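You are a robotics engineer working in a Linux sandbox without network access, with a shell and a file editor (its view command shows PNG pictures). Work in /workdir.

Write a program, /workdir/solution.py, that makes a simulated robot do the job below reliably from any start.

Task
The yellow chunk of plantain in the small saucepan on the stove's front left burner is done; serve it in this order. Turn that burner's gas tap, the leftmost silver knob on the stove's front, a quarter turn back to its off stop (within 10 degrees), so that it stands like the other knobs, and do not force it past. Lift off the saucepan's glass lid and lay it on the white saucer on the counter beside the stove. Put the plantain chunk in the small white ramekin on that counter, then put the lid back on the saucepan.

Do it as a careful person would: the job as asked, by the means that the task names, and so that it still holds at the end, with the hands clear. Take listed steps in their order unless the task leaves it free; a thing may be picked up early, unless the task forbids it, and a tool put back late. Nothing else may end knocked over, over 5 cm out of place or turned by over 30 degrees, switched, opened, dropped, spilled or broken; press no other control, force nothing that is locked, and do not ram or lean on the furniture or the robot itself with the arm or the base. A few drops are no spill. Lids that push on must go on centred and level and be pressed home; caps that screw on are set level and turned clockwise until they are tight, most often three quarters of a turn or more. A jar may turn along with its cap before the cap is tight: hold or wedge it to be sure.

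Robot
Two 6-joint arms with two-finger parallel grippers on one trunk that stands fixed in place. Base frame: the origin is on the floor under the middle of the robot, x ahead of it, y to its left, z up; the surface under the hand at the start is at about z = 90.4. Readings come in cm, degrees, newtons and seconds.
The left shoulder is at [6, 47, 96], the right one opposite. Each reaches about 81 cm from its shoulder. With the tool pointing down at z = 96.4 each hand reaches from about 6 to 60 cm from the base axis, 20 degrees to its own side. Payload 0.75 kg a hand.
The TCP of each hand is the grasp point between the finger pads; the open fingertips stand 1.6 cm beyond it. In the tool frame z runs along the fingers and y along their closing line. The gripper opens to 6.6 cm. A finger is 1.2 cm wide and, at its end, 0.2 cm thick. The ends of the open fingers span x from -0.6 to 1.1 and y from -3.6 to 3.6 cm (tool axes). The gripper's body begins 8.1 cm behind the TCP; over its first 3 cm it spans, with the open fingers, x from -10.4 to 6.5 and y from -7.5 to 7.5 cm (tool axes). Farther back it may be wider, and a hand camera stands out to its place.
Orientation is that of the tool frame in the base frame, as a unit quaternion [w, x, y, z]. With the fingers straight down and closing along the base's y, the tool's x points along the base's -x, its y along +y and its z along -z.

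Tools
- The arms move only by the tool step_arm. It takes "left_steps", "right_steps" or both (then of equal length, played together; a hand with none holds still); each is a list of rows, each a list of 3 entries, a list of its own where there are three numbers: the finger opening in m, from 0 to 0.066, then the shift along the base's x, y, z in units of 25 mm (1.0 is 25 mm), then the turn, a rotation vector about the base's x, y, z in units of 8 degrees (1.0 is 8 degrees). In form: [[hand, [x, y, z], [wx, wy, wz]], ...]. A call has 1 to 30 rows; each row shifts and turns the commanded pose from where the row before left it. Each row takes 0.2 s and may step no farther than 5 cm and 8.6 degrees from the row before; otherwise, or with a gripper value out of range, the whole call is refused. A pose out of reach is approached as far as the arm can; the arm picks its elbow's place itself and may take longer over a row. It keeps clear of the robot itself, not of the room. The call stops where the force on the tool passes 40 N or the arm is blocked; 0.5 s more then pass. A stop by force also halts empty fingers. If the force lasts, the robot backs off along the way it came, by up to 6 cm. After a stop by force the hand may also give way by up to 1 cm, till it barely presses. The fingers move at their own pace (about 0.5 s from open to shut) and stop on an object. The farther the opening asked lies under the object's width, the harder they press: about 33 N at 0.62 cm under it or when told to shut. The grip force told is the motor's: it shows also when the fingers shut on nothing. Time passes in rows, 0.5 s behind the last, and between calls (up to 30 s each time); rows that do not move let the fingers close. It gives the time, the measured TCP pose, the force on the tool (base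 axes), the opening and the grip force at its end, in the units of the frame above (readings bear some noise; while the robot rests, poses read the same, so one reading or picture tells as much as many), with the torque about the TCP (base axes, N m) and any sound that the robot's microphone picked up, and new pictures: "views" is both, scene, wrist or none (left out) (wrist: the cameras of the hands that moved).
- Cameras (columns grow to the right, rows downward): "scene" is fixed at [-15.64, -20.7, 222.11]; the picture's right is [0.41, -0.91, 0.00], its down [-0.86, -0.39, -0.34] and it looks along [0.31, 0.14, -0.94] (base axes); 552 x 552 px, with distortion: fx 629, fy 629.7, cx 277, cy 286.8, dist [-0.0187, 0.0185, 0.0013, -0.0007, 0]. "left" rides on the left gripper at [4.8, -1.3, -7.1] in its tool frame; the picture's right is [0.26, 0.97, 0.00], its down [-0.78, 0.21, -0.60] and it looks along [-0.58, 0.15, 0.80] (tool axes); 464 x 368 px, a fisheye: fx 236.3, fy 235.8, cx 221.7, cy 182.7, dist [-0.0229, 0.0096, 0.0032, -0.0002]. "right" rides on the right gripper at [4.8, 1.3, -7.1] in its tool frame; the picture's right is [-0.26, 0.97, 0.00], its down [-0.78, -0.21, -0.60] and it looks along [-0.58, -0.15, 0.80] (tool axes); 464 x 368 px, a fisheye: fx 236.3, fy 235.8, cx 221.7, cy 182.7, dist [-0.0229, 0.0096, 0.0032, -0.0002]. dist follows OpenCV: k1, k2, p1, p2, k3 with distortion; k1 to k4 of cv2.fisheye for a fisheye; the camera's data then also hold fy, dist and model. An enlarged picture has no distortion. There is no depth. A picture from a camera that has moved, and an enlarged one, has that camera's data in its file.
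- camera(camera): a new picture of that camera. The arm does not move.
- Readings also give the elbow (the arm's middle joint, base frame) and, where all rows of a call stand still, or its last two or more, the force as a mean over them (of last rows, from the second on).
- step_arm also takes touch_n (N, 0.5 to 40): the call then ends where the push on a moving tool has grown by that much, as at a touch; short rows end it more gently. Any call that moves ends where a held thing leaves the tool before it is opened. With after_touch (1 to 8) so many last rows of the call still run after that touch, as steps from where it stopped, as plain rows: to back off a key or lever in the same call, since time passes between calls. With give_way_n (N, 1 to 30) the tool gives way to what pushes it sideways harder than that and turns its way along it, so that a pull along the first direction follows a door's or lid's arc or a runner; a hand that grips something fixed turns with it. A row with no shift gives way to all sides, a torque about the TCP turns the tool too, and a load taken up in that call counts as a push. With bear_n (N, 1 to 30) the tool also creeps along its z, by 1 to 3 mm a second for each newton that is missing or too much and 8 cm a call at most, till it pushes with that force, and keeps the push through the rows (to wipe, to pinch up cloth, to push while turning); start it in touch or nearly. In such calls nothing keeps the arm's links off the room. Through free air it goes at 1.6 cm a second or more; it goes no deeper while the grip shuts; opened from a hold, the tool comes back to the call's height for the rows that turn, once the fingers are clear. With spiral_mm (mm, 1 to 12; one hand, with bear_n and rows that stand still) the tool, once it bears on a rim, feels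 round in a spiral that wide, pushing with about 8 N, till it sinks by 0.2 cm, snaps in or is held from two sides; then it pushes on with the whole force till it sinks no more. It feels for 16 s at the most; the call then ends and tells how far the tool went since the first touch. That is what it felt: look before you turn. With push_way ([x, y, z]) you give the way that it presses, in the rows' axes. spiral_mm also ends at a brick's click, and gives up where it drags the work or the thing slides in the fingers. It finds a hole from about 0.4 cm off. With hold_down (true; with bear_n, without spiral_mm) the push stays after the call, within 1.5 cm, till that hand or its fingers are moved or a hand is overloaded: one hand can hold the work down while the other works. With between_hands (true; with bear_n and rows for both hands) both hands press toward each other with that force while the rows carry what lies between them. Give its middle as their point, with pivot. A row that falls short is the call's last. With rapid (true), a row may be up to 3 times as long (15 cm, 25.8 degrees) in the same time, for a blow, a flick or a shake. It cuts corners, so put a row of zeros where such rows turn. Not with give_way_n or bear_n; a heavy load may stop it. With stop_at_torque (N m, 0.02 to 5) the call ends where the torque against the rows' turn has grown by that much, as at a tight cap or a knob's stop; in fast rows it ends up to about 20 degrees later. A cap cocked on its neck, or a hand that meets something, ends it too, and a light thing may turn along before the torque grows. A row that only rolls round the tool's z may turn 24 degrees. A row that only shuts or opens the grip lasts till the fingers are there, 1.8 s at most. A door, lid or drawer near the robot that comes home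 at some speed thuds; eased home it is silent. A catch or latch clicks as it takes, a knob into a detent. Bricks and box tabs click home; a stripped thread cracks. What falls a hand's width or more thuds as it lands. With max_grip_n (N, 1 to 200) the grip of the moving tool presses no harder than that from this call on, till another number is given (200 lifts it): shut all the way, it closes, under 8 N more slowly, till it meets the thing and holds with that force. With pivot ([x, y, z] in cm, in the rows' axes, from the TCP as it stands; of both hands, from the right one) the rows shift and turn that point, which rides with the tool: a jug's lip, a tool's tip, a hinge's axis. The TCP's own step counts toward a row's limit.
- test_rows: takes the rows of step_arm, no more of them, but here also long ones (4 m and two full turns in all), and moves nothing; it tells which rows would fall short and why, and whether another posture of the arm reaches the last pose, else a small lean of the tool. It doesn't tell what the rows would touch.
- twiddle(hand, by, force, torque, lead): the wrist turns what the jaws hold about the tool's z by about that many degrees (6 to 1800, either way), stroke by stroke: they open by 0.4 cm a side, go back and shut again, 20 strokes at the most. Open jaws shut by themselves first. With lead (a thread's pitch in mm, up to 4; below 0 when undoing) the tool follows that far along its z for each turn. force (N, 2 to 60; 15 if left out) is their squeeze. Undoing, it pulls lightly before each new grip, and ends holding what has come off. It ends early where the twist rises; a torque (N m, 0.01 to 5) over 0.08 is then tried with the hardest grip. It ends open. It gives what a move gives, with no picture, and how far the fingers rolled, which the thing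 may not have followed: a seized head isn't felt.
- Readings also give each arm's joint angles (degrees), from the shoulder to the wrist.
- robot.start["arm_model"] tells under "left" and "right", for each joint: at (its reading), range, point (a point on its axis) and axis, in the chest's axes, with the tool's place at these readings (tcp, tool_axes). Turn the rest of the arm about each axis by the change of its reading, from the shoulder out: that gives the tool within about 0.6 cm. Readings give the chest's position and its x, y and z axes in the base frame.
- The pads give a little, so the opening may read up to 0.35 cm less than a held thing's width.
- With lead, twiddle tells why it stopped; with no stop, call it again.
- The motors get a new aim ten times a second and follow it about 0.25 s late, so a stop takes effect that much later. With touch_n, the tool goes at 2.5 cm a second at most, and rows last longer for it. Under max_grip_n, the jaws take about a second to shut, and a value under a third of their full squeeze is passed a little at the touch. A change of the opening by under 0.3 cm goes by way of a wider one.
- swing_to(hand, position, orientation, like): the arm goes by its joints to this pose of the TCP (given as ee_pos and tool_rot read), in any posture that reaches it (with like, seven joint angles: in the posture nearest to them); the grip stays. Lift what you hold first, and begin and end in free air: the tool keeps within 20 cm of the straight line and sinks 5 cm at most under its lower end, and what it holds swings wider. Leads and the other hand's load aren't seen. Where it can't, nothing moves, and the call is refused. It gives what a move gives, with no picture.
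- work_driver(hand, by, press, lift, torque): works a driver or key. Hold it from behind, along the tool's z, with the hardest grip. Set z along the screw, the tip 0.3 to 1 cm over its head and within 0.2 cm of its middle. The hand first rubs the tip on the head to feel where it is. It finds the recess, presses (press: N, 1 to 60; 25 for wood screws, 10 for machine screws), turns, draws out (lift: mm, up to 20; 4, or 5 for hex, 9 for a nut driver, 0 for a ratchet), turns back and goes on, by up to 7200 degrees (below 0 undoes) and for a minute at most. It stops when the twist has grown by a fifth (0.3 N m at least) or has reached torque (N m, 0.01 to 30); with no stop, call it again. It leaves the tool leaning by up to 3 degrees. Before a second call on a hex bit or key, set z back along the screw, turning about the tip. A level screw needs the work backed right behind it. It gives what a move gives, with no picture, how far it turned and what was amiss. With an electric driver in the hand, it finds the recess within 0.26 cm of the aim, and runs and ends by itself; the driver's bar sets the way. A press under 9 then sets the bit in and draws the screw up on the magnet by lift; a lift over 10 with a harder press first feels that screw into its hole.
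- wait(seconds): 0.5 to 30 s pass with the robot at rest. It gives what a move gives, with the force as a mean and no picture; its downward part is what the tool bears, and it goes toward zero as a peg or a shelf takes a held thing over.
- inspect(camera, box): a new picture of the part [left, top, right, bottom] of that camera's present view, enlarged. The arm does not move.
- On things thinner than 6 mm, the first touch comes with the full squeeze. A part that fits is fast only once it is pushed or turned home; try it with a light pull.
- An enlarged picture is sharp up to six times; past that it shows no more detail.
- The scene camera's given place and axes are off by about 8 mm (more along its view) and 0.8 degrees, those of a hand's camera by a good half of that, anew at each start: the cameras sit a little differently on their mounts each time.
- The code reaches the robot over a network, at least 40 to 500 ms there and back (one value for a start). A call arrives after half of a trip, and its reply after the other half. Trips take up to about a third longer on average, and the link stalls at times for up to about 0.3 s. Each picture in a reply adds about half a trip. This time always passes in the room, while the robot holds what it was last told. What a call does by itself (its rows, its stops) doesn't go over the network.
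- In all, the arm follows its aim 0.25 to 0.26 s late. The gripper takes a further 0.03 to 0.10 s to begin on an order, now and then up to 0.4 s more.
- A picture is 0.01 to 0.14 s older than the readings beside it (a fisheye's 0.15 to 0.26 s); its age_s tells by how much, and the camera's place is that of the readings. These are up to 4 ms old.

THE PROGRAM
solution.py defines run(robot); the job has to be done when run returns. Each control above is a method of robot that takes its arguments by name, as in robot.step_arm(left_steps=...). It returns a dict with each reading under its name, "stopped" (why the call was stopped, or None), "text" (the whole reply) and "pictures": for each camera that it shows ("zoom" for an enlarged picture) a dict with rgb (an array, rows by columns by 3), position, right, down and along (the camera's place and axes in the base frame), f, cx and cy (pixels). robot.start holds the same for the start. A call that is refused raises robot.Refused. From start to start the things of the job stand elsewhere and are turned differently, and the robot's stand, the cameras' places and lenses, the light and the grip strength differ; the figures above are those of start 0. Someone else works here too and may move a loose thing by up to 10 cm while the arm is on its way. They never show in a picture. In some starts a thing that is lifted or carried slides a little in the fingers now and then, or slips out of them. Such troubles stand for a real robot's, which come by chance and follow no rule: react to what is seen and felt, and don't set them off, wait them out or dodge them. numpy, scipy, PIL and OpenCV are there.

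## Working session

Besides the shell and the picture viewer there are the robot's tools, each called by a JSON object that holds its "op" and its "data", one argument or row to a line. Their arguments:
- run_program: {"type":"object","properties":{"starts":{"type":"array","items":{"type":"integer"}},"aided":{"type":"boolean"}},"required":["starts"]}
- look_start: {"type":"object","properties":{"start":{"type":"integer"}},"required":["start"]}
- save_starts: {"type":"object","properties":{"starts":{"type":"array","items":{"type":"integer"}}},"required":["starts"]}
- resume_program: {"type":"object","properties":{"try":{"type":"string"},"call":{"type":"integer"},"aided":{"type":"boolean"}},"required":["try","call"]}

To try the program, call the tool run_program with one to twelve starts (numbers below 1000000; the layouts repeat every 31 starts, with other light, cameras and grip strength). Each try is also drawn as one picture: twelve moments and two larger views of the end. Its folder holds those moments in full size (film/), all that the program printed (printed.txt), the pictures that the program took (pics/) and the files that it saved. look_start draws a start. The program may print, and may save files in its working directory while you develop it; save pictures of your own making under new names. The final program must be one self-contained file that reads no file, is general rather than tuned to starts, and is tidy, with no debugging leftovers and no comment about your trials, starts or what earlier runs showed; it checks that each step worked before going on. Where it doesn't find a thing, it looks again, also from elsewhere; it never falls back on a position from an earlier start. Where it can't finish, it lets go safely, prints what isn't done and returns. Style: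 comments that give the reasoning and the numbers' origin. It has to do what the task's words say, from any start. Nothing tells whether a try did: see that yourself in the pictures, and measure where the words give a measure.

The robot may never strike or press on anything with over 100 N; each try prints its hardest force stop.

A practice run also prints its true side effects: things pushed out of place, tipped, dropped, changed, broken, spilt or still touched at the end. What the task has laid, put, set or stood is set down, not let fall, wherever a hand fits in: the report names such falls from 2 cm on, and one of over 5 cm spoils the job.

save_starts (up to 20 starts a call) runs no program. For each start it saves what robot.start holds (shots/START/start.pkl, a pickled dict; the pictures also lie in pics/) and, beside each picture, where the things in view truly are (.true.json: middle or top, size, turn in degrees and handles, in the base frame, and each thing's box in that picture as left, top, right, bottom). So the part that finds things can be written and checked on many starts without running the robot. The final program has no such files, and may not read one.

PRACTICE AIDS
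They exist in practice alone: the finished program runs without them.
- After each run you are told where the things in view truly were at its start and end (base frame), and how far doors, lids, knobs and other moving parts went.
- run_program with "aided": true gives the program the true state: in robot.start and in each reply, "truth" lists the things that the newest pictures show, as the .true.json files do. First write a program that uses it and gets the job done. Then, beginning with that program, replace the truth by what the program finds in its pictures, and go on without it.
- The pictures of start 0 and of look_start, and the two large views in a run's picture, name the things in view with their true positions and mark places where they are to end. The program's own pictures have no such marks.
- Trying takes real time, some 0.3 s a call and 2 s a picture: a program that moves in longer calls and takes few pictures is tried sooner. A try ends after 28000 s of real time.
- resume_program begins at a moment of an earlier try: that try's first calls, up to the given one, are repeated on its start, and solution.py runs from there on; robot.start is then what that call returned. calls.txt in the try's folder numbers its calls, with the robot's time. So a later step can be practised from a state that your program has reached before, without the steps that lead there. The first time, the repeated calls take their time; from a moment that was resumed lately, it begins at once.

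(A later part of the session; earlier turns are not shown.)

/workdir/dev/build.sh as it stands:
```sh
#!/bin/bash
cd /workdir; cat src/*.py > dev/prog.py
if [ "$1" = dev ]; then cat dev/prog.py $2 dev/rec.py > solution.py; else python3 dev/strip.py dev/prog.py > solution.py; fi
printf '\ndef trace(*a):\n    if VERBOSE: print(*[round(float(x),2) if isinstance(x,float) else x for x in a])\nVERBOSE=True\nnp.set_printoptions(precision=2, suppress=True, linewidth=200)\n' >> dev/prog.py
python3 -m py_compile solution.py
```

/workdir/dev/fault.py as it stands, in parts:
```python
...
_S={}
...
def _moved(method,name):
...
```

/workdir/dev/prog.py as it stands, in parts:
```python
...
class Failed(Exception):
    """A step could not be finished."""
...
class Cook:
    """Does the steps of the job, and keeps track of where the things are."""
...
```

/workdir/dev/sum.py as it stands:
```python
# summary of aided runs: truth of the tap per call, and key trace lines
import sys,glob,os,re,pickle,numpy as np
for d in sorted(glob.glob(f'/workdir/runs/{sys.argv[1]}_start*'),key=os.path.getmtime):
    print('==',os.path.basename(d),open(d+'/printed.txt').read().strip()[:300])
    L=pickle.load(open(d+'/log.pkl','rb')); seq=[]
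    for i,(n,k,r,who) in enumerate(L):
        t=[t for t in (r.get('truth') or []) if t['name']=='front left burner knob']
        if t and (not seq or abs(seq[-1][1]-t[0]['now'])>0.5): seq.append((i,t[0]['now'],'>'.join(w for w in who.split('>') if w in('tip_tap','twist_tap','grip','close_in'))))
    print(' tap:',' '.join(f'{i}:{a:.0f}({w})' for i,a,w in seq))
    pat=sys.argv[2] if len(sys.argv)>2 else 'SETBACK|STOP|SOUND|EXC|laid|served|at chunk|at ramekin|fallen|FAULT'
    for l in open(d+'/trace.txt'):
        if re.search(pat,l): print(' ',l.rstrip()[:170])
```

{"op": "run_program", "data": {
  "starts": [25,41,50,47],
  "aided": true
}}

```text
start 25: the program ran to its end; ended at 315 s after 225 calls; force stops 0; side effects: none; picture: runs/023_start25/film.png
truly, at the start (base frame, cm): front left burner knob middle [28.1, -17.4, 85.4], turned to 90.0 degrees (shut 0.0, open 160.0); saucepan lid middle [43.5, -20.8, 103.0], turned -90.0 degrees; saucer middle [54.8, 8.3, 90.9], turned 71.0 degrees; fried plantain chunk middle [43.5, -20.8, 95.3], turned -90.0 degrees; ramekin middle [35.0, 7.7, 92.5], turned -124.0 degrees; saucepan middle [41.1, -26.7, 97.5], turned -112.0 degrees; back left burner knob middle [28.1, -24.9, 85.4], turned to 0.0 degrees (shut 0.0, open 160.0); spark button middle [28.5, -11.0, 85.1], slid to -0.0 (shut 0.0, open 0.4); oven knob middle [28.1, -35.0, 85.4], turned to 0.0 degrees (shut 0.0, open 210.0); stew pot lid middle [47.5, -49.0, 104.3], turned -90.0 degrees; stew pot middle [47.5, -49.0, 97.7], turned -30.0 degrees; back right burner knob middle [28.1, -44.8, 85.4], turned to 0.0 degrees (shut 0.0, open 160.0); tall pot lid middle [68.5, -21.8, 108.0], turned -90.0 degrees; tall pot middle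 [68.5, -21.8, 99.6], turned -70.0 degrees; front right burner knob middle [28.1, -52.6, 85.4], turned to 0.0 degrees (shut 0.0, open 160.0)
truly, at the end (base frame, cm): front left burner knob middle [28.1, -17.4, 85.4], turned to -0.0 degrees (shut 0.0, open 160.0); saucepan lid middle [43.6, -20.9, 103.0], turned -90.0 degrees; saucer middle [54.9, 8.4, 90.9], turned 71.0 degrees; fried plantain chunk middle [35.3, 8.3, 92.1], turned -63.0 degrees; ramekin middle [35.0, 7.7, 92.5], turned -124.0 degrees; saucepan middle [41.1, -26.7, 97.5], turned -112.0 degrees; back left burner knob middle [28.1, -24.9, 85.4], turned to 0.0 degrees (shut 0.0, open 160.0); spark button middle [28.5, -11.0, 85.1], slid to -0.0 (shut 0.0, open 0.4); oven knob middle [28.1, -35.0, 85.4], turned to 0.0 degrees (shut 0.0, open 210.0); stew pot lid middle [47.5, -49.0, 104.3], turned -90.0 degrees; stew pot middle [47.5, -49.0, 97.7], turned -30.0 degrees; back right burner knob middle [28.1, -44.8, 85.4], turned to 0.0 degrees (shut 0.0, open 160.0); tall pot lid middle [68.5, -21.8, 108.0], turned -90.0 degrees; tall pot middle [68.5, -21.8, 99.6], turned -70.0 degrees
truly, parts that move: front left burner knob turns from 0 (shut) to 160 (open) degrees: 90 at the start, -0 to 90 on the way, -0 at the end; back left burner knob turns from 0 (shut) to 160 (open) degrees: 0 at the start, 0 to 0 on the way, 0 at the end; spark button slides from 0 (shut) to 4 (open) mm: -0 at the start, -0 to -0 on the way, -0 at the end; oven knob turns from 0 (shut) to 210 (open) degrees: 0 at the start, 0 to 0 on the way, 0 at the end; back right burner knob turns from 0 (shut) to 160 (open) degrees: 0 at the start, 0 to 0 on the way, 0 at the end; front right burner knob turns from 0 (shut) to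 160 (open) degrees: 0 at the start, 0 to 0 on the way, 0 at the end; oven door turns from 0 (shut) to 88 (open) degrees: -0 at the start, -0 to -0 on the way, -0 at the end; hood fan turns from 0 (shut) to 360 (open) degrees: 0 at the start, 0 to 0 on the way, 0 at the end

start 41: the program ran to its end; ended at 212 s after 145 calls; force stops 0; side effects: none; picture: runs/023_start41/film.png
truly, at the start (base frame, cm): front left burner knob middle [28.1, -32.4, 85.4], turned to 90.0 degrees (shut 0.0, open 160.0); saucepan lid middle [43.5, -35.8, 103.0], turned -90.0 degrees; saucer middle [54.7, -13.2, 90.9], turned 95.0 degrees; fried plantain chunk middle [43.5, -35.8, 95.3], turned -90.0 degrees; ramekin middle [34.2, -13.5, 92.5], turned -172.0 degrees; saucepan middle [41.1, -41.7, 97.5], turned -112.0 degrees; spark button middle [28.5, -26.0, 85.1], slid to -0.0 (shut 0.0, open 0.4); back left burner knob middle [28.1, -39.9, 85.4], turned to 0.0 degrees (shut 0.0, open 160.0); oven knob middle [28.1, -50.0, 85.4], turned to 0.0 degrees (shut 0.0, open 210.0); stew pot lid middle [47.5, -64.0, 104.3], turned -90.0 degrees; tall pot lid middle [68.5, -36.8, 108.0], turned -90.0 degrees; back right burner knob middle [28.1, -59.8, 85.4], turned to 0.0 degrees (shut 0.0, open 160.0); stew pot middle [47.5, -64.0, 97.7], turned -30.0 degrees
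truly, at the end (base frame, cm): front left burner knob middle [28.1, -32.4, 85.4], turned to -0.0 degrees (shut 0.0, open 160.0); saucepan lid middle [43.4, -35.8, 103.0], turned -90.0 degrees; saucer middle [54.6, -13.1, 90.9], turned 95.0 degrees; fried plantain chunk middle [34.1, -13.4, 92.1], turned -57.0 degrees; ramekin middle [34.2, -13.5, 92.5], turned -172.0 degrees; saucepan middle [41.1, -41.7, 97.5], turned -112.0 degrees; spark button middle [28.5, -26.0, 85.1], slid to -0.0 (shut 0.0, open 0.4); back left burner knob middle [28.1, -39.9, 85.4], turned to 0.0 degrees (shut 0.0, open 160.0); oven knob middle [28.1, -50.0, 85.4], turned to 0.0 degrees (shut 0.0, open 210.0); stew pot lid middle [47.5, -64.0, 104.3], turned -90.0 degrees; tall pot lid middle [68.5, -36.8, 108.0], turned -90.0 degrees; back right burner knob middle [28.1, -59.8, 85.4], turned to 0.0 degrees (shut 0.0, open 160.0); stew pot middle [47.5, -64.0, 97.7], turned -30.0 degrees
truly, parts that move: front left burner knob turns from 0 (shut) to 160 (open) degrees: 90 at the start, -0 to 90 on the way, -0 at the end; spark button slides from 0 (shut) to 4 (open) mm: -0 at the start, -0 to -0 on the way, -0 at the end; back left burner knob turns from 0 (shut) to 160 (open) degrees: 0 at the start, 0 to 0 on the way, 0 at the end; oven knob turns from 0 (shut) to 210 (open) degrees: 0 at the start, 0 to 0 on the way, 0 at the end; back right burner knob turns from 0 (shut) to 160 (open) degrees: 0 at the start, 0 to 0 on the way, 0 at the end; front right burner knob turns from 0 (shut) to 160 (open) degrees: 0 at the start, 0 to 0 on the way, 0 at the end; oven door turns from 0 (shut) to 88 (open) degrees: -0 at the start, -0 to -0 on the way, -0 at the end; gas lighter trigger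 slides from 0 (shut) to 4 (open) mm: -0 at the start, -0 to -0 on the way, -0 at the end

start 50: the program ran to its end; ended at 302 s after 226 calls; force stops 0; side effects: none; picture: runs/023_start50/film.png
truly, at the start (base frame, cm): front left burner knob middle [28.1, -17.4, 85.4], turned to 90.0 degrees (shut 0.0, open 160.0); saucepan lid middle [43.5, -20.8, 103.0], turned -90.0 degrees; saucer middle [50.6, 13.7, 90.9], turned -67.0 degrees; fried plantain chunk middle [43.5, -20.8, 95.3], turned -90.0 degrees; ramekin middle [34.4, 9.2, 92.5], turned 85.0 degrees; saucepan middle [41.1, -26.7, 97.5], turned -112.0 degrees; back left burner knob middle [28.1, -24.9, 85.4], turned to 0.0 degrees (shut 0.0, open 160.0); oven knob middle [28.1, -35.0, 85.4], turned to 0.0 degrees (shut 0.0, open 210.0); spark button middle [28.5, -11.0, 85.1], slid to -0.0 (shut 0.0, open 0.4); stew pot lid middle [47.5, -49.0, 104.3], turned -90.0 degrees; back right burner knob middle [28.1, -44.8, 85.4], turned to 0.0 degrees (shut 0.0, open 160.0); stew pot middle [47.5, -49.0, 97.7], turned -30.0 degrees; tall pot lid middle [68.5, -21.8, 108.0], turned -90.0 degrees; front right burner knob middle [28.1, -52.6, 85.4], turned to 0.0 degrees (shut 0.0, open 160.0)
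truly, at the end (base frame, cm): front left burner knob middle [28.1, -17.4, 85.4], turned to -0.0 degrees (shut 0.0, open 160.0); saucepan lid middle [43.6, -20.8, 103.0], turned -92.0 degrees; saucer middle [50.5, 13.6, 90.9], turned -67.0 degrees; fried plantain chunk middle [34.9, 10.2, 92.1], turned -65.0 degrees; ramekin middle [34.4, 9.2, 92.5], turned 85.0 degrees; saucepan middle [41.1, -26.7, 97.5], turned -112.0 degrees; back left burner knob middle [28.1, -24.9, 85.4], turned to 0.0 degrees (shut 0.0, open 160.0); oven knob middle [28.1, -35.0, 85.4], turned to 0.0 degrees (shut 0.0, open 210.0); spark button middle [28.5, -11.0, 85.1], slid to -0.0 (shut 0.0, open 0.4); stew pot lid middle [47.5, -49.0, 104.3], turned -90.0 degrees; back right burner knob middle [28.1, -44.8, 85.4], turned to 0.0 degrees (shut 0.0, open 160.0); stew pot middle [47.5, -49.0, 97.7], turned -30.0 degrees; tall pot lid middle [68.5, -21.8, 108.0], turned -90.0 degrees; front right burner knob middle [28.1, -52.6, 85.4], turned to 0.0 degrees (shut 0.0, open 160.0)
truly, parts that move: front left burner knob turns from 0 (shut) to 160 (open) degrees: 90 at the start, -0 to 90 on the way, -0 at the end; back left burner knob turns from 0 (shut) to 160 (open) degrees: 0 at the start, 0 to 0 on the way, 0 at the end; oven knob turns from 0 (shut) to 210 (open) degrees: 0 at the start, 0 to 0 on the way, 0 at the end; spark button slides from 0 (shut) to 4 (open) mm: -0 at the start, -0 to -0 on the way, -0 at the end; back right burner knob turns from 0 (shut) to 160 (open) degrees: 0 at the start, 0 to 0 on the way, 0 at the end; front right burner knob turns from 0 (shut) to 160 (open) degrees: 0 at the start, 0 to 0 on the way, 0 at the end; oven door turns from 0 (shut) to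 88 (open) degrees: -0 at the start, -0 to -0 on the way, -0 at the end; gas lighter trigger slides from 0 (shut) to 4 (open) mm: -0 at the start, -0 to -0 on the way, -0 at the end

start 47: the program ran to its end; ended at 449 s after 261 calls; force stops 0; side effects: none; picture: runs/023_start47/film.png
truly, at the start (base frame, cm): front left burner knob middle [28.1, -17.4, 85.4], turned to 90.0 degrees (shut 0.0, open 160.0); saucepan lid middle [43.5, -20.8, 103.0], turned -90.0 degrees; saucer middle [55.6, 7.7, 90.9], turned -11.0 degrees; fried plantain chunk middle [43.5, -20.8, 95.3], turned -90.0 degrees; ramekin middle [35.0, 4.8, 92.5], turned -72.0 degrees; saucepan middle [41.1, -26.7, 97.5], turned -112.0 degrees; back left burner knob middle [28.1, -24.9, 85.4], turned to 0.0 degrees (shut 0.0, open 160.0); spark button middle [28.5, -11.0, 85.1], slid to -0.0 (shut 0.0, open 0.4); oven knob middle [28.1, -35.0, 85.4], turned to 0.0 degrees (shut 0.0, open 210.0); stew pot lid middle [47.5, -49.0, 104.3], turned -90.0 degrees; stew pot middle [47.5, -49.0, 97.7], turned -30.0 degrees; back right burner knob middle [28.1, -44.8, 85.4], turned to 0.0 degrees (shut 0.0, open 160.0); tall pot lid middle [68.5, -21.8, 108.0], turned -90.0 degrees; tall pot middle [68.5, -21.8, 99.6], turned -70.0 degrees; front right burner knob middle [28.1, -52.6, 85.4], turned to 0.0 degrees (shut 0.0, open 160.0)
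truly, at the end (base frame, cm): front left burner knob middle [28.1, -17.4, 85.4], turned to -0.0 degrees (shut 0.0, open 160.0); saucepan lid middle [43.5, -20.8, 103.0], turned -92.0 degrees; saucer middle [55.6, 7.6, 90.9], turned -11.0 degrees; fried plantain chunk middle [35.4, 5.4, 92.1], turned -68.0 degrees; ramekin middle [35.0, 4.8, 92.5], turned -72.0 degrees; saucepan middle [41.1, -26.7, 97.5], turned -112.0 degrees; back left burner knob middle [28.1, -24.9, 85.4], turned to 0.0 degrees (shut 0.0, open 160.0); spark button middle [28.5, -11.0, 85.1], slid to -0.0 (shut 0.0, open 0.4); oven knob middle [28.1, -35.0, 85.4], turned to 0.0 degrees (shut 0.0, open 210.0); stew pot lid middle [47.5, -49.0, 104.3], turned -90.0 degrees; stew pot middle [47.5, -49.0, 97.7], turned -30.0 degrees; back right burner knob middle [28.1, -44.8, 85.4], turned to 0.0 degrees (shut 0.0, open 160.0); tall pot lid middle [68.5, -21.8, 108.0], turned -90.0 degrees; tall pot middle [68.5, -21.8, 99.6], turned -70.0 degrees; front right burner knob middle [28.1, -52.6, 85.4], turned to 0.0 degrees (shut 0.0, open 160.0)
truly, parts that move: front left burner knob turns from 0 (shut) to 160 (open) degrees: 90 at the start, -0 to 90 on the way, -0 at the end; back left burner knob turns from 0 (shut) to 160 (open) degrees: 0 at the start, 0 to 0 on the way, 0 at the end; spark button slides from 0 (shut) to 4 (open) mm: -0 at the start, -0 to -0 on the way, -0 at the end; oven knob turns from 0 (shut) to 210 (open) degrees: 0 at the start, 0 to 0 on the way, 0 at the end; back right burner knob turns from 0 (shut) to 160 (open) degrees: 0 at the start, 0 to 0 on the way, 0 at the end; front right burner knob turns from 0 (shut) to 160 (open) degrees: 0 at the start, 0 to 0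 on the way, 0 at the end; oven door turns from 0 (shut) to 88 (open) degrees: -0 at the start, -0 to -0 on the way, -0 at the end; hood fan turns from 0 (shut) to 360 (open) degrees: 0 at the start, 0 to 0 on the way, 0 at the end
```

```bash
cd /workdir && python3 dev/sum.py 023 'SETBACK|STOP|SOUND|EXC|laid|served|fallen|FAULT|sight \w+ (18|28|14)'
```

```text
== 023_start41 
 tap: 0:90() 17:25(tip_tap) 31:-0(twist_tap)
  #1 sight lid 18.00 [ 42.57 -34.39 104.95] lean [-0.2 -0.6] 0.38 moved [-5.44 -3.38 -0.  ]
  #2 sight lid 18.00 [ 42.88 -36.25 104.01] lean [2.32 0.42] 0.45 moved [-5.13 -5.24 -0.94]
  #42 sight saucer 28.00 [ 54.56 -12.6   91.72] lean [-1.33  0.5 ] 0.73 moved [ 6.56 -8.62  0.02]
  #43 sight ramekin 28.00 [ 34.32 -13.08  94.86] lean [-0.84  0.47] 0.78 moved [-13.68  -9.11   0.01]
  #75 laid saucer [0.14 0.17 0.02] [-0.05 -0.26]
  #108 served [ 0.07  0.21 -1.8 ]
  #143 laid saucepan [-0.06  0.09  0.16] [-0.02 -0.01]
== 023_start50 
 tap: 0:90() 17:27(tip_tap) 31:-0(twist_tap)
  #1 sight lid 18.00 [ 44.67 -21.4  104.97] lean [-1.59  1.08] 0.65 moved [-3.33  9.58  0.02]
  #42 sight saucer 28.00 [49.66 15.13 91.7 ] lean [-0.39 -1.  ] 0.56 moved [ 3.13  1.51 -0.  ]
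  #43 sight ramekin 28.00 [32.68 10.93 94.86] lean [-0.16  0.21] 0.33 moved [-13.86  -2.7    0.01]
  #44 sight ramekin 28.00 [36.23  7.9  94.77] lean [-0.43  0.77] 0.48 moved [-10.3   -5.72  -0.08]
  #76 laid ramekin [ 0.43 -0.16 -0.16] [-0.07  0.33]
  #113 laid saucer [-0.17 -0.31 -0.11] [1.38 1.04]
  #148 served [ 0.59  1.16 -1.8 ]
  #188 laid ramekin [-0.01  0.04  0.01] [-0.13  0.12]
  #224 laid saucepan [ 0.04 -0.13  0.19] [-0.34  0.06]
== 023_start25 
 tap: 0:90() 17:32(tip_tap) 18:32(tip_tap) 32:-0(twist_tap)
  #1 sight lid 18.00 [ 41.29 -18.5  104.95] lean [-0.07 -0.52] 0.34 moved [-6.72 12.51  0.  ]
  #2 sight lid 18.00 [ 42.71 -20.52 105.64] lean [-1.47 -0.25] 0.52 moved [-5.3  10.49  0.69]
  #43 sight saucer 28.00 [51.82 10.53 91.71] lean [-0.59  0.38] 0.68 moved [ 4.74 -2.02  0.01]
  #44 sight ramekin 28.00 [32.69  9.43 94.87] lean [-0.94  0.23] 0.73 moved [-14.39  -3.12   0.02]
  #77 laid ramekin [ 0.09  0.2  -0.15] [0.55 0.03]
  #114 laid saucer [ 0.29  0.18 -0.11] [ 0.18 -1.83]
  #150 served [ 0.41  0.82 -1.8 ]
  #188 laid ramekin [ 0.19  0.   -0.14] [0.03 0.14]
  #223 laid saucepan [-0.04 -0.12  0.14] [0.18 0.19]
== 023_start47 
 tap: 0:90() 18:30(tip_tap) 19:27(tip_tap) 32:-0(twist_tap)
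  #1 sight lid 18.00 [ 43.65 -21.55 104.95] lean [-0.89  0.03] 0.40 moved [-4.34  9.43  0.  ]
  #43 sight saucer 28.00 [54.43  9.21 91.72] lean [-1.19  0.12] 0.69 moved [ 7.8  -4.72  0.02]
  #44 sight ramekin 28.00 [34.04  6.42 94.87] lean [-0.89 -0.08] 0.77 moved [-12.59  -7.52   0.02]
  #76 laid ramekin [ 0.3  -0.22 -0.44] [0.22 0.39]
  #101 SETBACK the saucer is out of reach with this grip
  #120 laid ramekin [ 0.02  0.01 -0.37] [0.22 0.39]
  #151 laid saucer [ 0.02 -0.04  0.01] [ 0.73 -0.69]
  #185 served [ 0.61  0.75 -1.8 ]
  #223 laid ramekin [-0.18 -0.17 -0.29] [ 0.14 -0.3 ]
  #259 laid saucepan [-0.04 -0.2  -0.06] [0.34 0.79]
```

```bash
cd /workdir && cat dev/mkfault.py; cat dev/rec.py
```

```text
# usage: mkfault.py START:scenario ...   -> dev/fault.py
import sys,geo
M={}
for a in sys.argv[1:]:
    s,sc=a.split(':'); T=geo.truth(int(s)%31); T=T if isinstance(T,dict) else {t['name']:t for t in T}
    M[tuple(round(x) for x in T['saucer']['centre'][:2])]=sc.split(',')
open('fault.py','w').write('''
_M=%r
_S={}
def turn_off_tap(arm,guess):
    pivot,angle=find_tap(arm,guess)
    arm.go(*tap_pose(pivot,[BAR_DEPTH,0,0],back=12.0)); arm.go(at_height(arm.pos,112.0),slanted(25))
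    return pivot
_ci=Cook.__init__
def _cinit(s,robot):
    _ci(s,robot); _S['cook']=s
    c=[t for t in robot.start['truth'] if t['name']=='saucer'][0]['centre']
    _S['todo']=list(min(_M.items(),key=lambda kv:apart(kv[0],c))[1]); trace('FAULTS',_S['todo'])
Cook.__init__=_cinit
_play=Arm.play
def _fplay(arm,shifts,turns,**o):
    c=_S['cook']; todo=_S['todo']
    if todo and c.held and not o and todo[0].startswith(c.held[:3]):
        # e.g. lid-saucepan-12 : the load goes when it is first that far (or as near) from that dish; up = height over it
        _,dish,how,d=todo[0].split('-'); d=float(d); path=arm.pos+np.cumsum(shifts,0); p=c.places[dish]
        m={'far':np.linalg.norm((path-p)[:,:2],axis=1)>d,'near':np.linalg.norm((path-p)[:,:2],axis=1)<d,'up':path[:,2]-p[2]>d}[how]
        if m.any():
            k=int(m.argmax())+1; _play(arm,shifts[:k],turns[:k]); keep=arm.opening
            z=np.zeros((3,3)); arm.opening=min(arm.width+1.5,6.6); _play(arm,z,z); arm.opening=keep; _play(arm,z,z)
            trace('FAULT',todo.pop(0),arm.pos,[(t['name'],t['centre'],t.get('tilt')) for t in arm.robot.camera(camera='scene')['truth'] if t['name'] in('saucepan lid','fried plantain chunk')])
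            return 'the held thing left the tool'
    return _play(arm,shifts,turns,**o)
Arm.play=_fplay
_travel=Cook.travel
def _moved(method,name):
    f=getattr(Cook,method)
    def g(c,*a):
        todo=_S['todo']
        if todo and todo[0].startswith('move-'+method):
            _,_,what,dx,dy=todo[0].split('/')[0].split('-')+todo[0].split('/')[1:]
            if what!='lid' or c.lid_on=='saucer':
                trace('FAULT',todo.pop(0))
                for n in (['lid','saucer'] if what=='lid' else [what]): c.places[n]=c.places[n]+[float(dx),float(dy),0]
        return f(c,*a)
    setattr(Cook,method,g)
for _m in ('lay_lid','put_plantain','take_lid','take_plantain'): _moved(_m,None)
''' % M)

import pickle as _pickle, sys as _sys, traceback as _tb, builtins as _b
np.set_printoptions(precision=2, suppress=True, linewidth=200)
_LOG=[]; _TXT=[]
def trace(*a):
    s=' '.join(('%.2f'%x if isinstance(x,float) else str(x)) for x in a)
    _TXT.append('#%d '%(len(_LOG)-1)+s)
class _Rec:
    def __init__(s,r): s._r=r; s.start=r.start; s.Refused=r.Refused; _LOG.append(('start',{},r.start,''))
    def __getattr__(s,n):
        f=getattr(s._r,n)
        def g(**k):
            who='>'.join(x.name for x in _tb.extract_stack()[:-1] if x.filename==_tb.extract_stack()[-1].filename and x.name not in('run','_run','<module>'))
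            r=f(**k); _LOG.append((n,k,r,who))
            if r.get('stopped'): trace('STOP',r['stopped'],who)
            for l in r['text'].split('\n'):
                if 'sound' in l or 'heard' in l: trace('SOUND',l)
            return r
        return g
_run=run
_VIEWS=[]
_vi=View.__init__
def _vinit(s,p): _vi(s,p); _VIEWS.append((len(_LOG)-1,s))
View.__init__=_vinit
def run(robot):
    try: _run(_Rec(robot))
    except Exception:
        trace('EXC',_tb.format_exc()); raise
    finally:
        open('trace.txt','w').write('\n'.join(_TXT)+'\n')
        _pickle.dump(_LOG,open('log.pkl','wb'))
        _pickle.dump([(i,{k:x for k,x in v.__dict__.items() if k not in('rgb','smooth','grey','log','channels')}) for i,v in _VIEWS],open('views.pkl','wb'))
```

```bash
cd /workdir/dev && python3 - <<'EOF'
s=open('mkfault.py').read()
s=s.replace("""for _m in ('lay_lid','put_plantain','take_lid','take_plantain'): _moved(_m,None)
""","""for _m in ('lay_lid','put_plantain','take_lid','take_plantain'): _moved(_m,None)
_scene=Cook.scene
def _bscene(c):
    v=_scene(c)
    if 'blind' in _S['todo']: v.log[:]=4; v.smooth[:]=100; v.grey[:]=100
    return v
Cook.scene=_bscene
def _giveup(method):
    f=getattr(Cook,method)
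    def g(c,*a):
        if 'giveup-'+method in _S['todo']: raise Failed('injected')
        return f(c,*a)
    setattr(Cook,method,g)
for _m in ('lay_lid','put_plantain'): _giveup(_m)
""")
open('mkfault.py','w').write(s)
EOF
python3 mkfault.py 0:blind 1:blind 2:move-put_plantain-ramekin/-6/7,move-take_lid-lid/7/-6 3:giveup-lay_lid 4:giveup-put_plantain && cd .. && dev/build.sh dev dev/fault.py
```

```text
(no output)
```

{"op": "run_program", "data": {
  "starts": [0,1,2,3,4],
  "aided": true
}}

```text
start 0: the program ran to its end; ended at 255 s after 160 calls; force stops 1, the hardest at 40 N; side effects: none; picture: runs/024_start0/film.png
truly, at the start (base frame, cm): front left burner knob middle [28.1, -27.4, 85.4], turned to 90.0 degrees (shut 0.0, open 160.0); saucepan lid middle [43.5, -30.8, 103.0], turned -90.0 degrees; saucer middle [54.6, -3.6, 90.9], turned 97.0 degrees; fried plantain chunk middle [43.5, -30.8, 95.3], turned -90.0 degrees; ramekin middle [36.9, -1.3, 92.5], turned 55.0 degrees; saucepan middle [41.1, -36.7, 97.5], turned -112.0 degrees; stew pot lid middle [47.5, -59.0, 104.3], turned -90.0 degrees; oven knob middle [28.1, -45.0, 85.4], turned to 0.0 degrees (shut 0.0, open 210.0); back left burner knob middle [28.1, -34.9, 85.4], turned to 0.0 degrees (shut 0.0, open 160.0); stew pot middle [47.5, -59.0, 97.7], turned -30.0 degrees; back right burner knob middle [28.1, -54.8, 85.4], turned to 0.0 degrees (shut 0.0, open 160.0); spark button middle [28.5, -21.0, 85.1], slid to -0.0 (shut 0.0, open 0.4); front right burner knob middle [28.1, -62.6, 85.4], turned to 0.0 degrees (shut 0.0, open 160.0); tall pot lid middle [68.5, -31.8, 108.0], turned -90.0 degrees; tall pot middle [68.5, -31.8, 99.6], turned -70.0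 degrees
truly, at the end (base frame, cm): front left burner knob middle [28.1, -27.4, 85.4], turned to 90.0 degrees (shut 0.0, open 160.0); saucepan lid middle [40.3, 3.0, 95.8], turned -53.0 degrees; saucer middle [54.6, -3.6, 90.9], turned 97.0 degrees; fried plantain chunk middle [43.5, -30.8, 95.3], turned -90.0 degrees; ramekin middle [35.1, -3.7, 92.5], turned 51.0 degrees; saucepan middle [41.1, -36.7, 97.5], turned -112.0 degrees; stew pot lid middle [47.5, -59.0, 104.3], turned -90.0 degrees; stew pot middle [47.5, -59.0, 97.7], turned -30.0 degrees; oven knob middle [28.1, -45.0, 85.4], turned to 0.0 degrees (shut 0.0, open 210.0); back left burner knob middle [28.1, -34.9, 85.4], turned to 0.0 degrees (shut 0.0, open 160.0); back right burner knob middle [28.1, -54.8, 85.4], turned to 0.0 degrees (shut 0.0, open 160.0); front right burner knob middle [28.1, -62.6, 85.4], turned to 0.0 degrees (shut 0.0, open 160.0); spark button middle [28.5, -21.0, 85.1], slid to -0.0 (shut 0.0, open 0.4); tall pot lid middle [68.5, -31.8, 108.0], turned -90.0 degrees
truly, parts that move: front left burner knob turns from 0 (shut) to 160 (open) degrees: 90 at the start, 90 to 90 on the way, 90 at the end; oven knob turns from 0 (shut) to 210 (open) degrees: 0 at the start, 0 to 0 on the way, 0 at the end; back left burner knob turns from 0 (shut) to 160 (open) degrees: 0 at the start, 0 to 0 on the way, 0 at the end; back right burner knob turns from 0 (shut) to 160 (open) degrees: 0 at the start, 0 to 0 on the way, 0 at the end; spark button slides from 0 (shut) to 4 (open) mm: -0 at the start, -0 to -0 on the way, -0 at the end; front right burner knob turns from 0 (shut) to 160 (open) degrees: 0 at the start, 0 to 0 on the way, 0 at the end; oven door turns from 0 (shut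) to 88 (open) degrees: -0 at the start, -0 to -0 on the way, -0 at the end; gas lighter trigger slides from 0 (shut) to 4 (open) mm: -0 at the start, -0 to -0 on the way, -0 at the end
Not done: lay the lid on the saucer; put the plantain in the ramekin; put the lid back on the saucepan. The reason: the saucer was not where it had been.

start 1: the program ran to its end; ended at 193 s after 128 calls; force stops 0; side effects: none; picture: runs/024_start1/film.png
truly, at the start (base frame, cm): front left burner knob middle [28.1, -32.4, 85.4], turned to 90.0 degrees (shut 0.0, open 160.0); saucepan lid middle [43.5, -35.8, 103.0], turned -90.0 degrees; saucer middle [55.7, -8.3, 90.9], turned 56.0 degrees; fried plantain chunk middle [43.5, -35.8, 95.3], turned -90.0 degrees; ramekin middle [36.6, -5.1, 92.5], turned -172.0 degrees; saucepan middle [41.1, -41.7, 97.5], turned -112.0 degrees; spark button middle [28.5, -26.0, 85.1], slid to -0.0 (shut 0.0, open 0.4); back left burner knob middle [28.1, -39.9, 85.4], turned to 0.0 degrees (shut 0.0, open 160.0); oven knob middle [28.1, -50.0, 85.4], turned to 0.0 degrees (shut 0.0, open 210.0); stew pot lid middle [47.5, -64.0, 104.3], turned -90.0 degrees; gas valve middle [20.0, -75.8, 116.8], turned to -0.0 degrees (shut 0.0, open 90.0); tall pot lid middle [68.5, -36.8, 108.0], turned -90.0 degrees
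truly, at the end (base frame, cm): front left burner knob middle [28.1, -32.4, 85.4], turned to 90.0 degrees (shut 0.0, open 160.0); saucepan lid middle [43.5, -36.0, 103.0], turned -90.0 degrees; saucer middle [55.7, -8.3, 90.9], turned 56.0 degrees; fried plantain chunk middle [36.7, -5.0, 92.1], turned -53.0 degrees; ramekin middle [36.6, -5.1, 92.5], turned -172.0 degrees; saucepan middle [41.1, -41.7, 97.5], turned -112.0 degrees; back left burner knob middle [28.1, -39.9, 85.4], turned to 0.0 degrees (shut 0.0, open 160.0); spark button middle [28.5, -26.0, 85.1], slid to -0.0 (shut 0.0, open 0.4); oven knob middle [28.1, -50.0, 85.4], turned to 0.0 degrees (shut 0.0, open 210.0); stew pot lid middle [47.5, -64.0, 104.3], turned -90.0 degrees; gas valve middle [20.0, -75.8, 116.8], turned to -0.0 degrees (shut 0.0, open 90.0)
truly, parts that move: front left burner knob turns from 0 (shut) to 160 (open) degrees: 90 at the start, 90 to 90 on the way, 90 at the end; spark button slides from 0 (shut) to 4 (open) mm: -0 at the start, -0 to -0 on the way, -0 at the end; back left burner knob turns from 0 (shut) to 160 (open) degrees: 0 at the start, 0 to 0 on the way, 0 at the end; oven knob turns from 0 (shut) to 210 (open) degrees: 0 at the start, 0 to 0 on the way, 0 at the end; gas valve turns from 0 (shut) to 90 (open) degrees: -0 at the start, -0 to -0 on the way, -0 at the end; back right burner knob turns from 0 (shut) to 160 (open) degrees: 0 at the start, 0 to 0 on the way, 0 at the end; front right burner knob turns from 0 (shut) to 160 (open) degrees: 0 at the start, 0 to 0 on the way, 0 at the end; oven door turns from 0 (shut) to 88 (open) degrees: -0 at the start, -0 to -0 on the way, -0 at the end

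start 2: the program ran to its end; ended at 313 s after 210 calls; force stops 0; side effects: none; picture: runs/024_start2/film.png
truly, at the start (base frame, cm): front left burner knob middle [28.1, -17.4, 85.4], turned to 90.0 degrees (shut 0.0, open 160.0); saucepan lid middle [43.5, -20.8, 103.0], turned -90.0 degrees; saucer middle [52.6, 11.2, 90.9], turned -111.0 degrees; fried plantain chunk middle [43.5, -20.8, 95.3], turned -90.0 degrees; ramekin middle [33.9, 5.6, 92.5], turned 96.0 degrees; saucepan middle [41.1, -26.7, 97.5], turned -112.0 degrees; back left burner knob middle [28.1, -24.9, 85.4], turned to 0.0 degrees (shut 0.0, open 160.0); spark button middle [28.5, -11.0, 85.1], slid to -0.0 (shut 0.0, open 0.4); oven knob middle [28.1, -35.0, 85.4], turned to 0.0 degrees (shut 0.0, open 210.0); stew pot lid middle [47.5, -49.0, 104.3], turned -90.0 degrees; stew pot middle [47.5, -49.0, 97.7], turned -30.0 degrees; back right burner knob middle [28.1, -44.8, 85.4], turned to 0.0 degrees (shut 0.0, open 160.0); tall pot lid middle [68.5, -21.8, 108.0], turned -90.0 degrees; tall pot middle [68.5, -21.8, 99.6], turned -70.0 degrees; front right burner knob middle [28.1, -52.6, 85.4], turned to 0.0 degrees (shut 0.0, open 160.0)
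truly, at the end (base frame, cm): front left burner knob middle [28.1, -17.4, 85.4], turned to 90.0 degrees (shut 0.0, open 160.0); saucepan lid middle [43.4, -20.9, 103.0], turned -90.0 degrees; saucer middle [52.6, 11.2, 90.9], turned -111.0 degrees; fried plantain chunk middle [34.0, 6.2, 92.1], turned -63.0 degrees; ramekin middle [33.9, 5.6, 92.5], turned 96.0 degrees; saucepan middle [41.1, -26.7, 97.5], turned -112.0 degrees; back left burner knob middle [28.1, -24.9, 85.4], turned to 0.0 degrees (shut 0.0, open 160.0); spark button middle [28.5, -11.0, 85.1], slid to -0.0 (shut 0.0, open 0.4); oven knob middle [28.1, -35.0, 85.4], turned to 0.0 degrees (shut 0.0, open 210.0); stew pot lid middle [47.5, -49.0, 104.3], turned -90.0 degrees; stew pot middle [47.5, -49.0, 97.7], turned -30.0 degrees; back right burner knob middle [28.1, -44.8, 85.4], turned to 0.0 degrees (shut 0.0, open 160.0); tall pot lid middle [68.5, -21.8, 108.0], turned -90.0 degrees; tall pot middle [68.5, -21.8, 99.6], turned -70.0 degrees
truly, parts that move: front left burner knob turns from 0 (shut) to 160 (open) degrees: 90 at the start, 90 to 90 on the way, 90 at the end; back left burner knob turns from 0 (shut) to 160 (open) degrees: 0 at the start, 0 to 0 on the way, 0 at the end; spark button slides from 0 (shut) to 4 (open) mm: -0 at the start, -0 to -0 on the way, -0 at the end; oven knob turns from 0 (shut) to 210 (open) degrees: 0 at the start, 0 to 0 on the way, 0 at the end; back right burner knob turns from 0 (shut) to 160 (open) degrees: 0 at the start, 0 to 0 on the way, 0 at the end; front right burner knob turns from 0 (shut) to 160 (open) degrees: 0 at the start, 0 to 0 on the way, 0 at the end; oven door turns from 0 (shut) to 88 (open) degrees: -0 at the start, -0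 to -0 on the way, -0 at the end; hood fan turns from 0 (shut) to 360 (open) degrees: 0 at the start, 0 to 0 on the way, 0 at the end

start 3: the program ran to its end; ended at 67 s after 37 calls; force stops 0; side effects: none; picture: runs/024_start3/film.png
truly, at the start (base frame, cm): front left burner knob middle [28.1, -17.4, 85.4], turned to 90.0 degrees (shut 0.0, open 160.0); saucepan lid middle [43.5, -20.8, 103.0], turned -90.0 degrees; saucer middle [56.4, 12.4, 90.9], turned 141.0 degrees; fried plantain chunk middle [43.5, -20.8, 95.3], turned -90.0 degrees; ramekin middle [38.5, 7.6, 92.5], turned -172.0 degrees; saucepan middle [41.1, -26.7, 97.5], turned -112.0 degrees; stew pot lid middle [47.5, -49.0, 104.3], turned -90.0 degrees; back left burner knob middle [28.1, -24.9, 85.4], turned to 0.0 degrees (shut 0.0, open 160.0); oven knob middle [28.1, -35.0, 85.4], turned to 0.0 degrees (shut 0.0, open 210.0); stew pot middle [47.5, -49.0, 97.7], turned -30.0 degrees; back right burner knob middle [28.1, -44.8, 85.4], turned to 0.0 degrees (shut 0.0, open 160.0); spark button middle [28.5, -11.0, 85.1], slid to -0.0 (shut 0.0, open 0.4); tall pot lid middle [68.5, -21.8, 108.0], turned -90.0 degrees; front right burner knob middle [28.1, -52.6, 85.4], turned to 0.0 degrees (shut 0.0, open 160.0); tall pot middle [68.5, -21.8, 99.6], turned -70.0 degrees
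truly, at the end (base frame, cm): front left burner knob middle [28.1, -17.4, 85.4], turned to 90.0 degrees (shut 0.0, open 160.0); saucepan lid middle [43.3, -21.0, 103.1], turned -90.0 degrees; saucer middle [56.4, 12.4, 90.9], turned 141.0 degrees; fried plantain chunk middle [43.5, -20.8, 95.3], turned -90.0 degrees; ramekin middle [38.5, 7.6, 92.5], turned -172.0 degrees; saucepan middle [41.1, -26.7, 97.5], turned -112.0 degrees; stew pot lid middle [47.5, -49.0, 104.3], turned -90.0 degrees; back left burner knob middle [28.1, -24.9, 85.4], turned to 0.0 degrees (shut 0.0, open 160.0); oven knob middle [28.1, -35.0, 85.4], turned to 0.0 degrees (shut 0.0, open 210.0); stew pot middle [47.5, -49.0, 97.7], turned -30.0 degrees; back right burner knob middle [28.1, -44.8, 85.4], turned to 0.0 degrees (shut 0.0, open 160.0); spark button middle [28.5, -11.0, 85.1], slid to -0.0 (shut 0.0, open 0.4); tall pot lid middle [68.5, -21.8, 108.0], turned -90.0 degrees; front right burner knob middle [28.1, -52.6, 85.4], turned to 0.0 degrees (shut 0.0, open 160.0); tall pot middle [68.5, -21.8, 99.6], turned -70.0 degrees
truly, parts that move: front left burner knob turns from 0 (shut) to 160 (open) degrees: 90 at the start, 90 to 90 on the way, 90 at the end; back left burner knob turns from 0 (shut) to 160 (open) degrees: 0 at the start, 0 to 0 on the way, 0 at the end; oven knob turns from 0 (shut) to 210 (open) degrees: 0 at the start, 0 to 0 on the way, 0 at the end; back right burner knob turns from 0 (shut) to 160 (open) degrees: 0 at the start, 0 to 0 on the way, 0 at the end; spark button slides from 0 (shut) to 4 (open) mm: -0 at the start, -0 to -0 on the way, -0 at the end; front right burner knob turns from 0 (shut) to 160 (open) degrees: 0 at the start, 0 to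 0 on the way, 0 at the end; oven door turns from 0 (shut) to 88 (open) degrees: -0 at the start, -0 to -0 on the way, -0 at the end; hood fan turns from 0 (shut) to 360 (open) degrees: 0 at the start, 0 to 0 on the way, 0 at the end
Not done: lay the lid on the saucer; put the plantain in the ramekin; put the lid back on the saucepan. The reason: injected.

start 4: the program ran to its end; ended at 231 s after 135 calls; force stops 0; side effects: fried plantain chunk on the floor; fried plantain chunk was dropped, not set down; picture: runs/024_start4/film.png
truly, at the start (base frame, cm): front left burner knob middle [38.1, -17.4, 85.4], turned to 90.0 degrees (shut 0.0, open 160.0); saucepan lid middle [53.5, -20.8, 103.0], turned -90.0 degrees; saucer middle [61.3, 11.4, 90.9], turned 1.0 degrees; fried plantain chunk middle [53.5, -20.8, 95.3], turned -90.0 degrees; ramekin middle [45.4, 7.1, 92.5], turned -106.0 degrees; saucepan middle [51.1, -26.7, 97.5], turned -112.0 degrees; back left burner knob middle [38.1, -24.9, 85.4], turned to 0.0 degrees (shut 0.0, open 160.0); spark button middle [38.5, -11.0, 85.1], slid to -0.0 (shut 0.0, open 0.4); oven knob middle [38.1, -35.0, 85.4], turned to 0.0 degrees (shut 0.0, open 210.0); gas valve middle [30.0, -60.8, 116.8], turned to -0.0 degrees (shut 0.0, open 90.0); back right burner knob middle [38.1, -44.8, 85.4], turned to 0.0 degrees (shut 0.0, open 160.0); stew pot lid middle [57.5, -49.0, 104.3], turned -90.0 degrees
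truly, at the end (base frame, cm): front left burner knob middle [38.1, -17.4, 85.4], turned to 90.0 degrees (shut 0.0, open 160.0); saucepan lid middle [61.4, 11.3, 94.1], turned -54.0 degrees; saucer middle [61.3, 11.4, 90.9], turned 1.0 degrees; fried plantain chunk middle [38.0, -0.2, 2.3], turned -88.0 degrees; ramekin middle [45.4, 7.1, 92.5], turned -106.0 degrees; saucepan middle [51.1, -26.7, 97.5], turned -112.0 degrees; back left burner knob middle [38.1, -24.9, 85.4], turned to 0.0 degrees (shut 0.0, open 160.0); spark button middle [38.5, -11.0, 85.1], slid to -0.0 (shut 0.0, open 0.4); oven knob middle [38.1, -35.0, 85.4], turned to 0.0 degrees (shut 0.0, open 210.0); gas valve middle [30.0, -60.8, 116.8], turned to -0.0 degrees (shut 0.0, open 90.0); back right burner knob middle [38.1, -44.8, 85.4], turned to 0.0 degrees (shut 0.0, open 160.0); stew pot lid middle [57.5, -49.0, 104.3], turned -90.0 degrees
truly, parts that move: front left burner knob turns from 0 (shut) to 160 (open) degrees: 90 at the start, 90 to 90 on the way, 90 at the end; back left burner knob turns from 0 (shut) to 160 (open) degrees: 0 at the start, 0 to 0 on the way, 0 at the end; spark button slides from 0 (shut) to 4 (open) mm: -0 at the start, -0 to -0 on the way, -0 at the end; oven knob turns from 0 (shut) to 210 (open) degrees: 0 at the start, 0 to 0 on the way, 0 at the end; gas valve turns from 0 (shut) to 90 (open) degrees: -0 at the start, -0 to -0 on the way, -0 at the end; back right burner knob turns from 0 (shut) to 160 (open) degrees: 0 at the start, 0 to 0 on the way, 0 at the end; front right burner knob turns from 0 (shut) to 160 (open) degrees: 0 at the start, 0 to 0 on the way, 0 at the end; oven door turns from 0 (shut) to 88 (open) degrees: -0 at the start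, -0 to -0 on the way, -0 at the end
Not done: put the plantain in the ramekin; put the lid back on the saucepan. The reason: injected.
```

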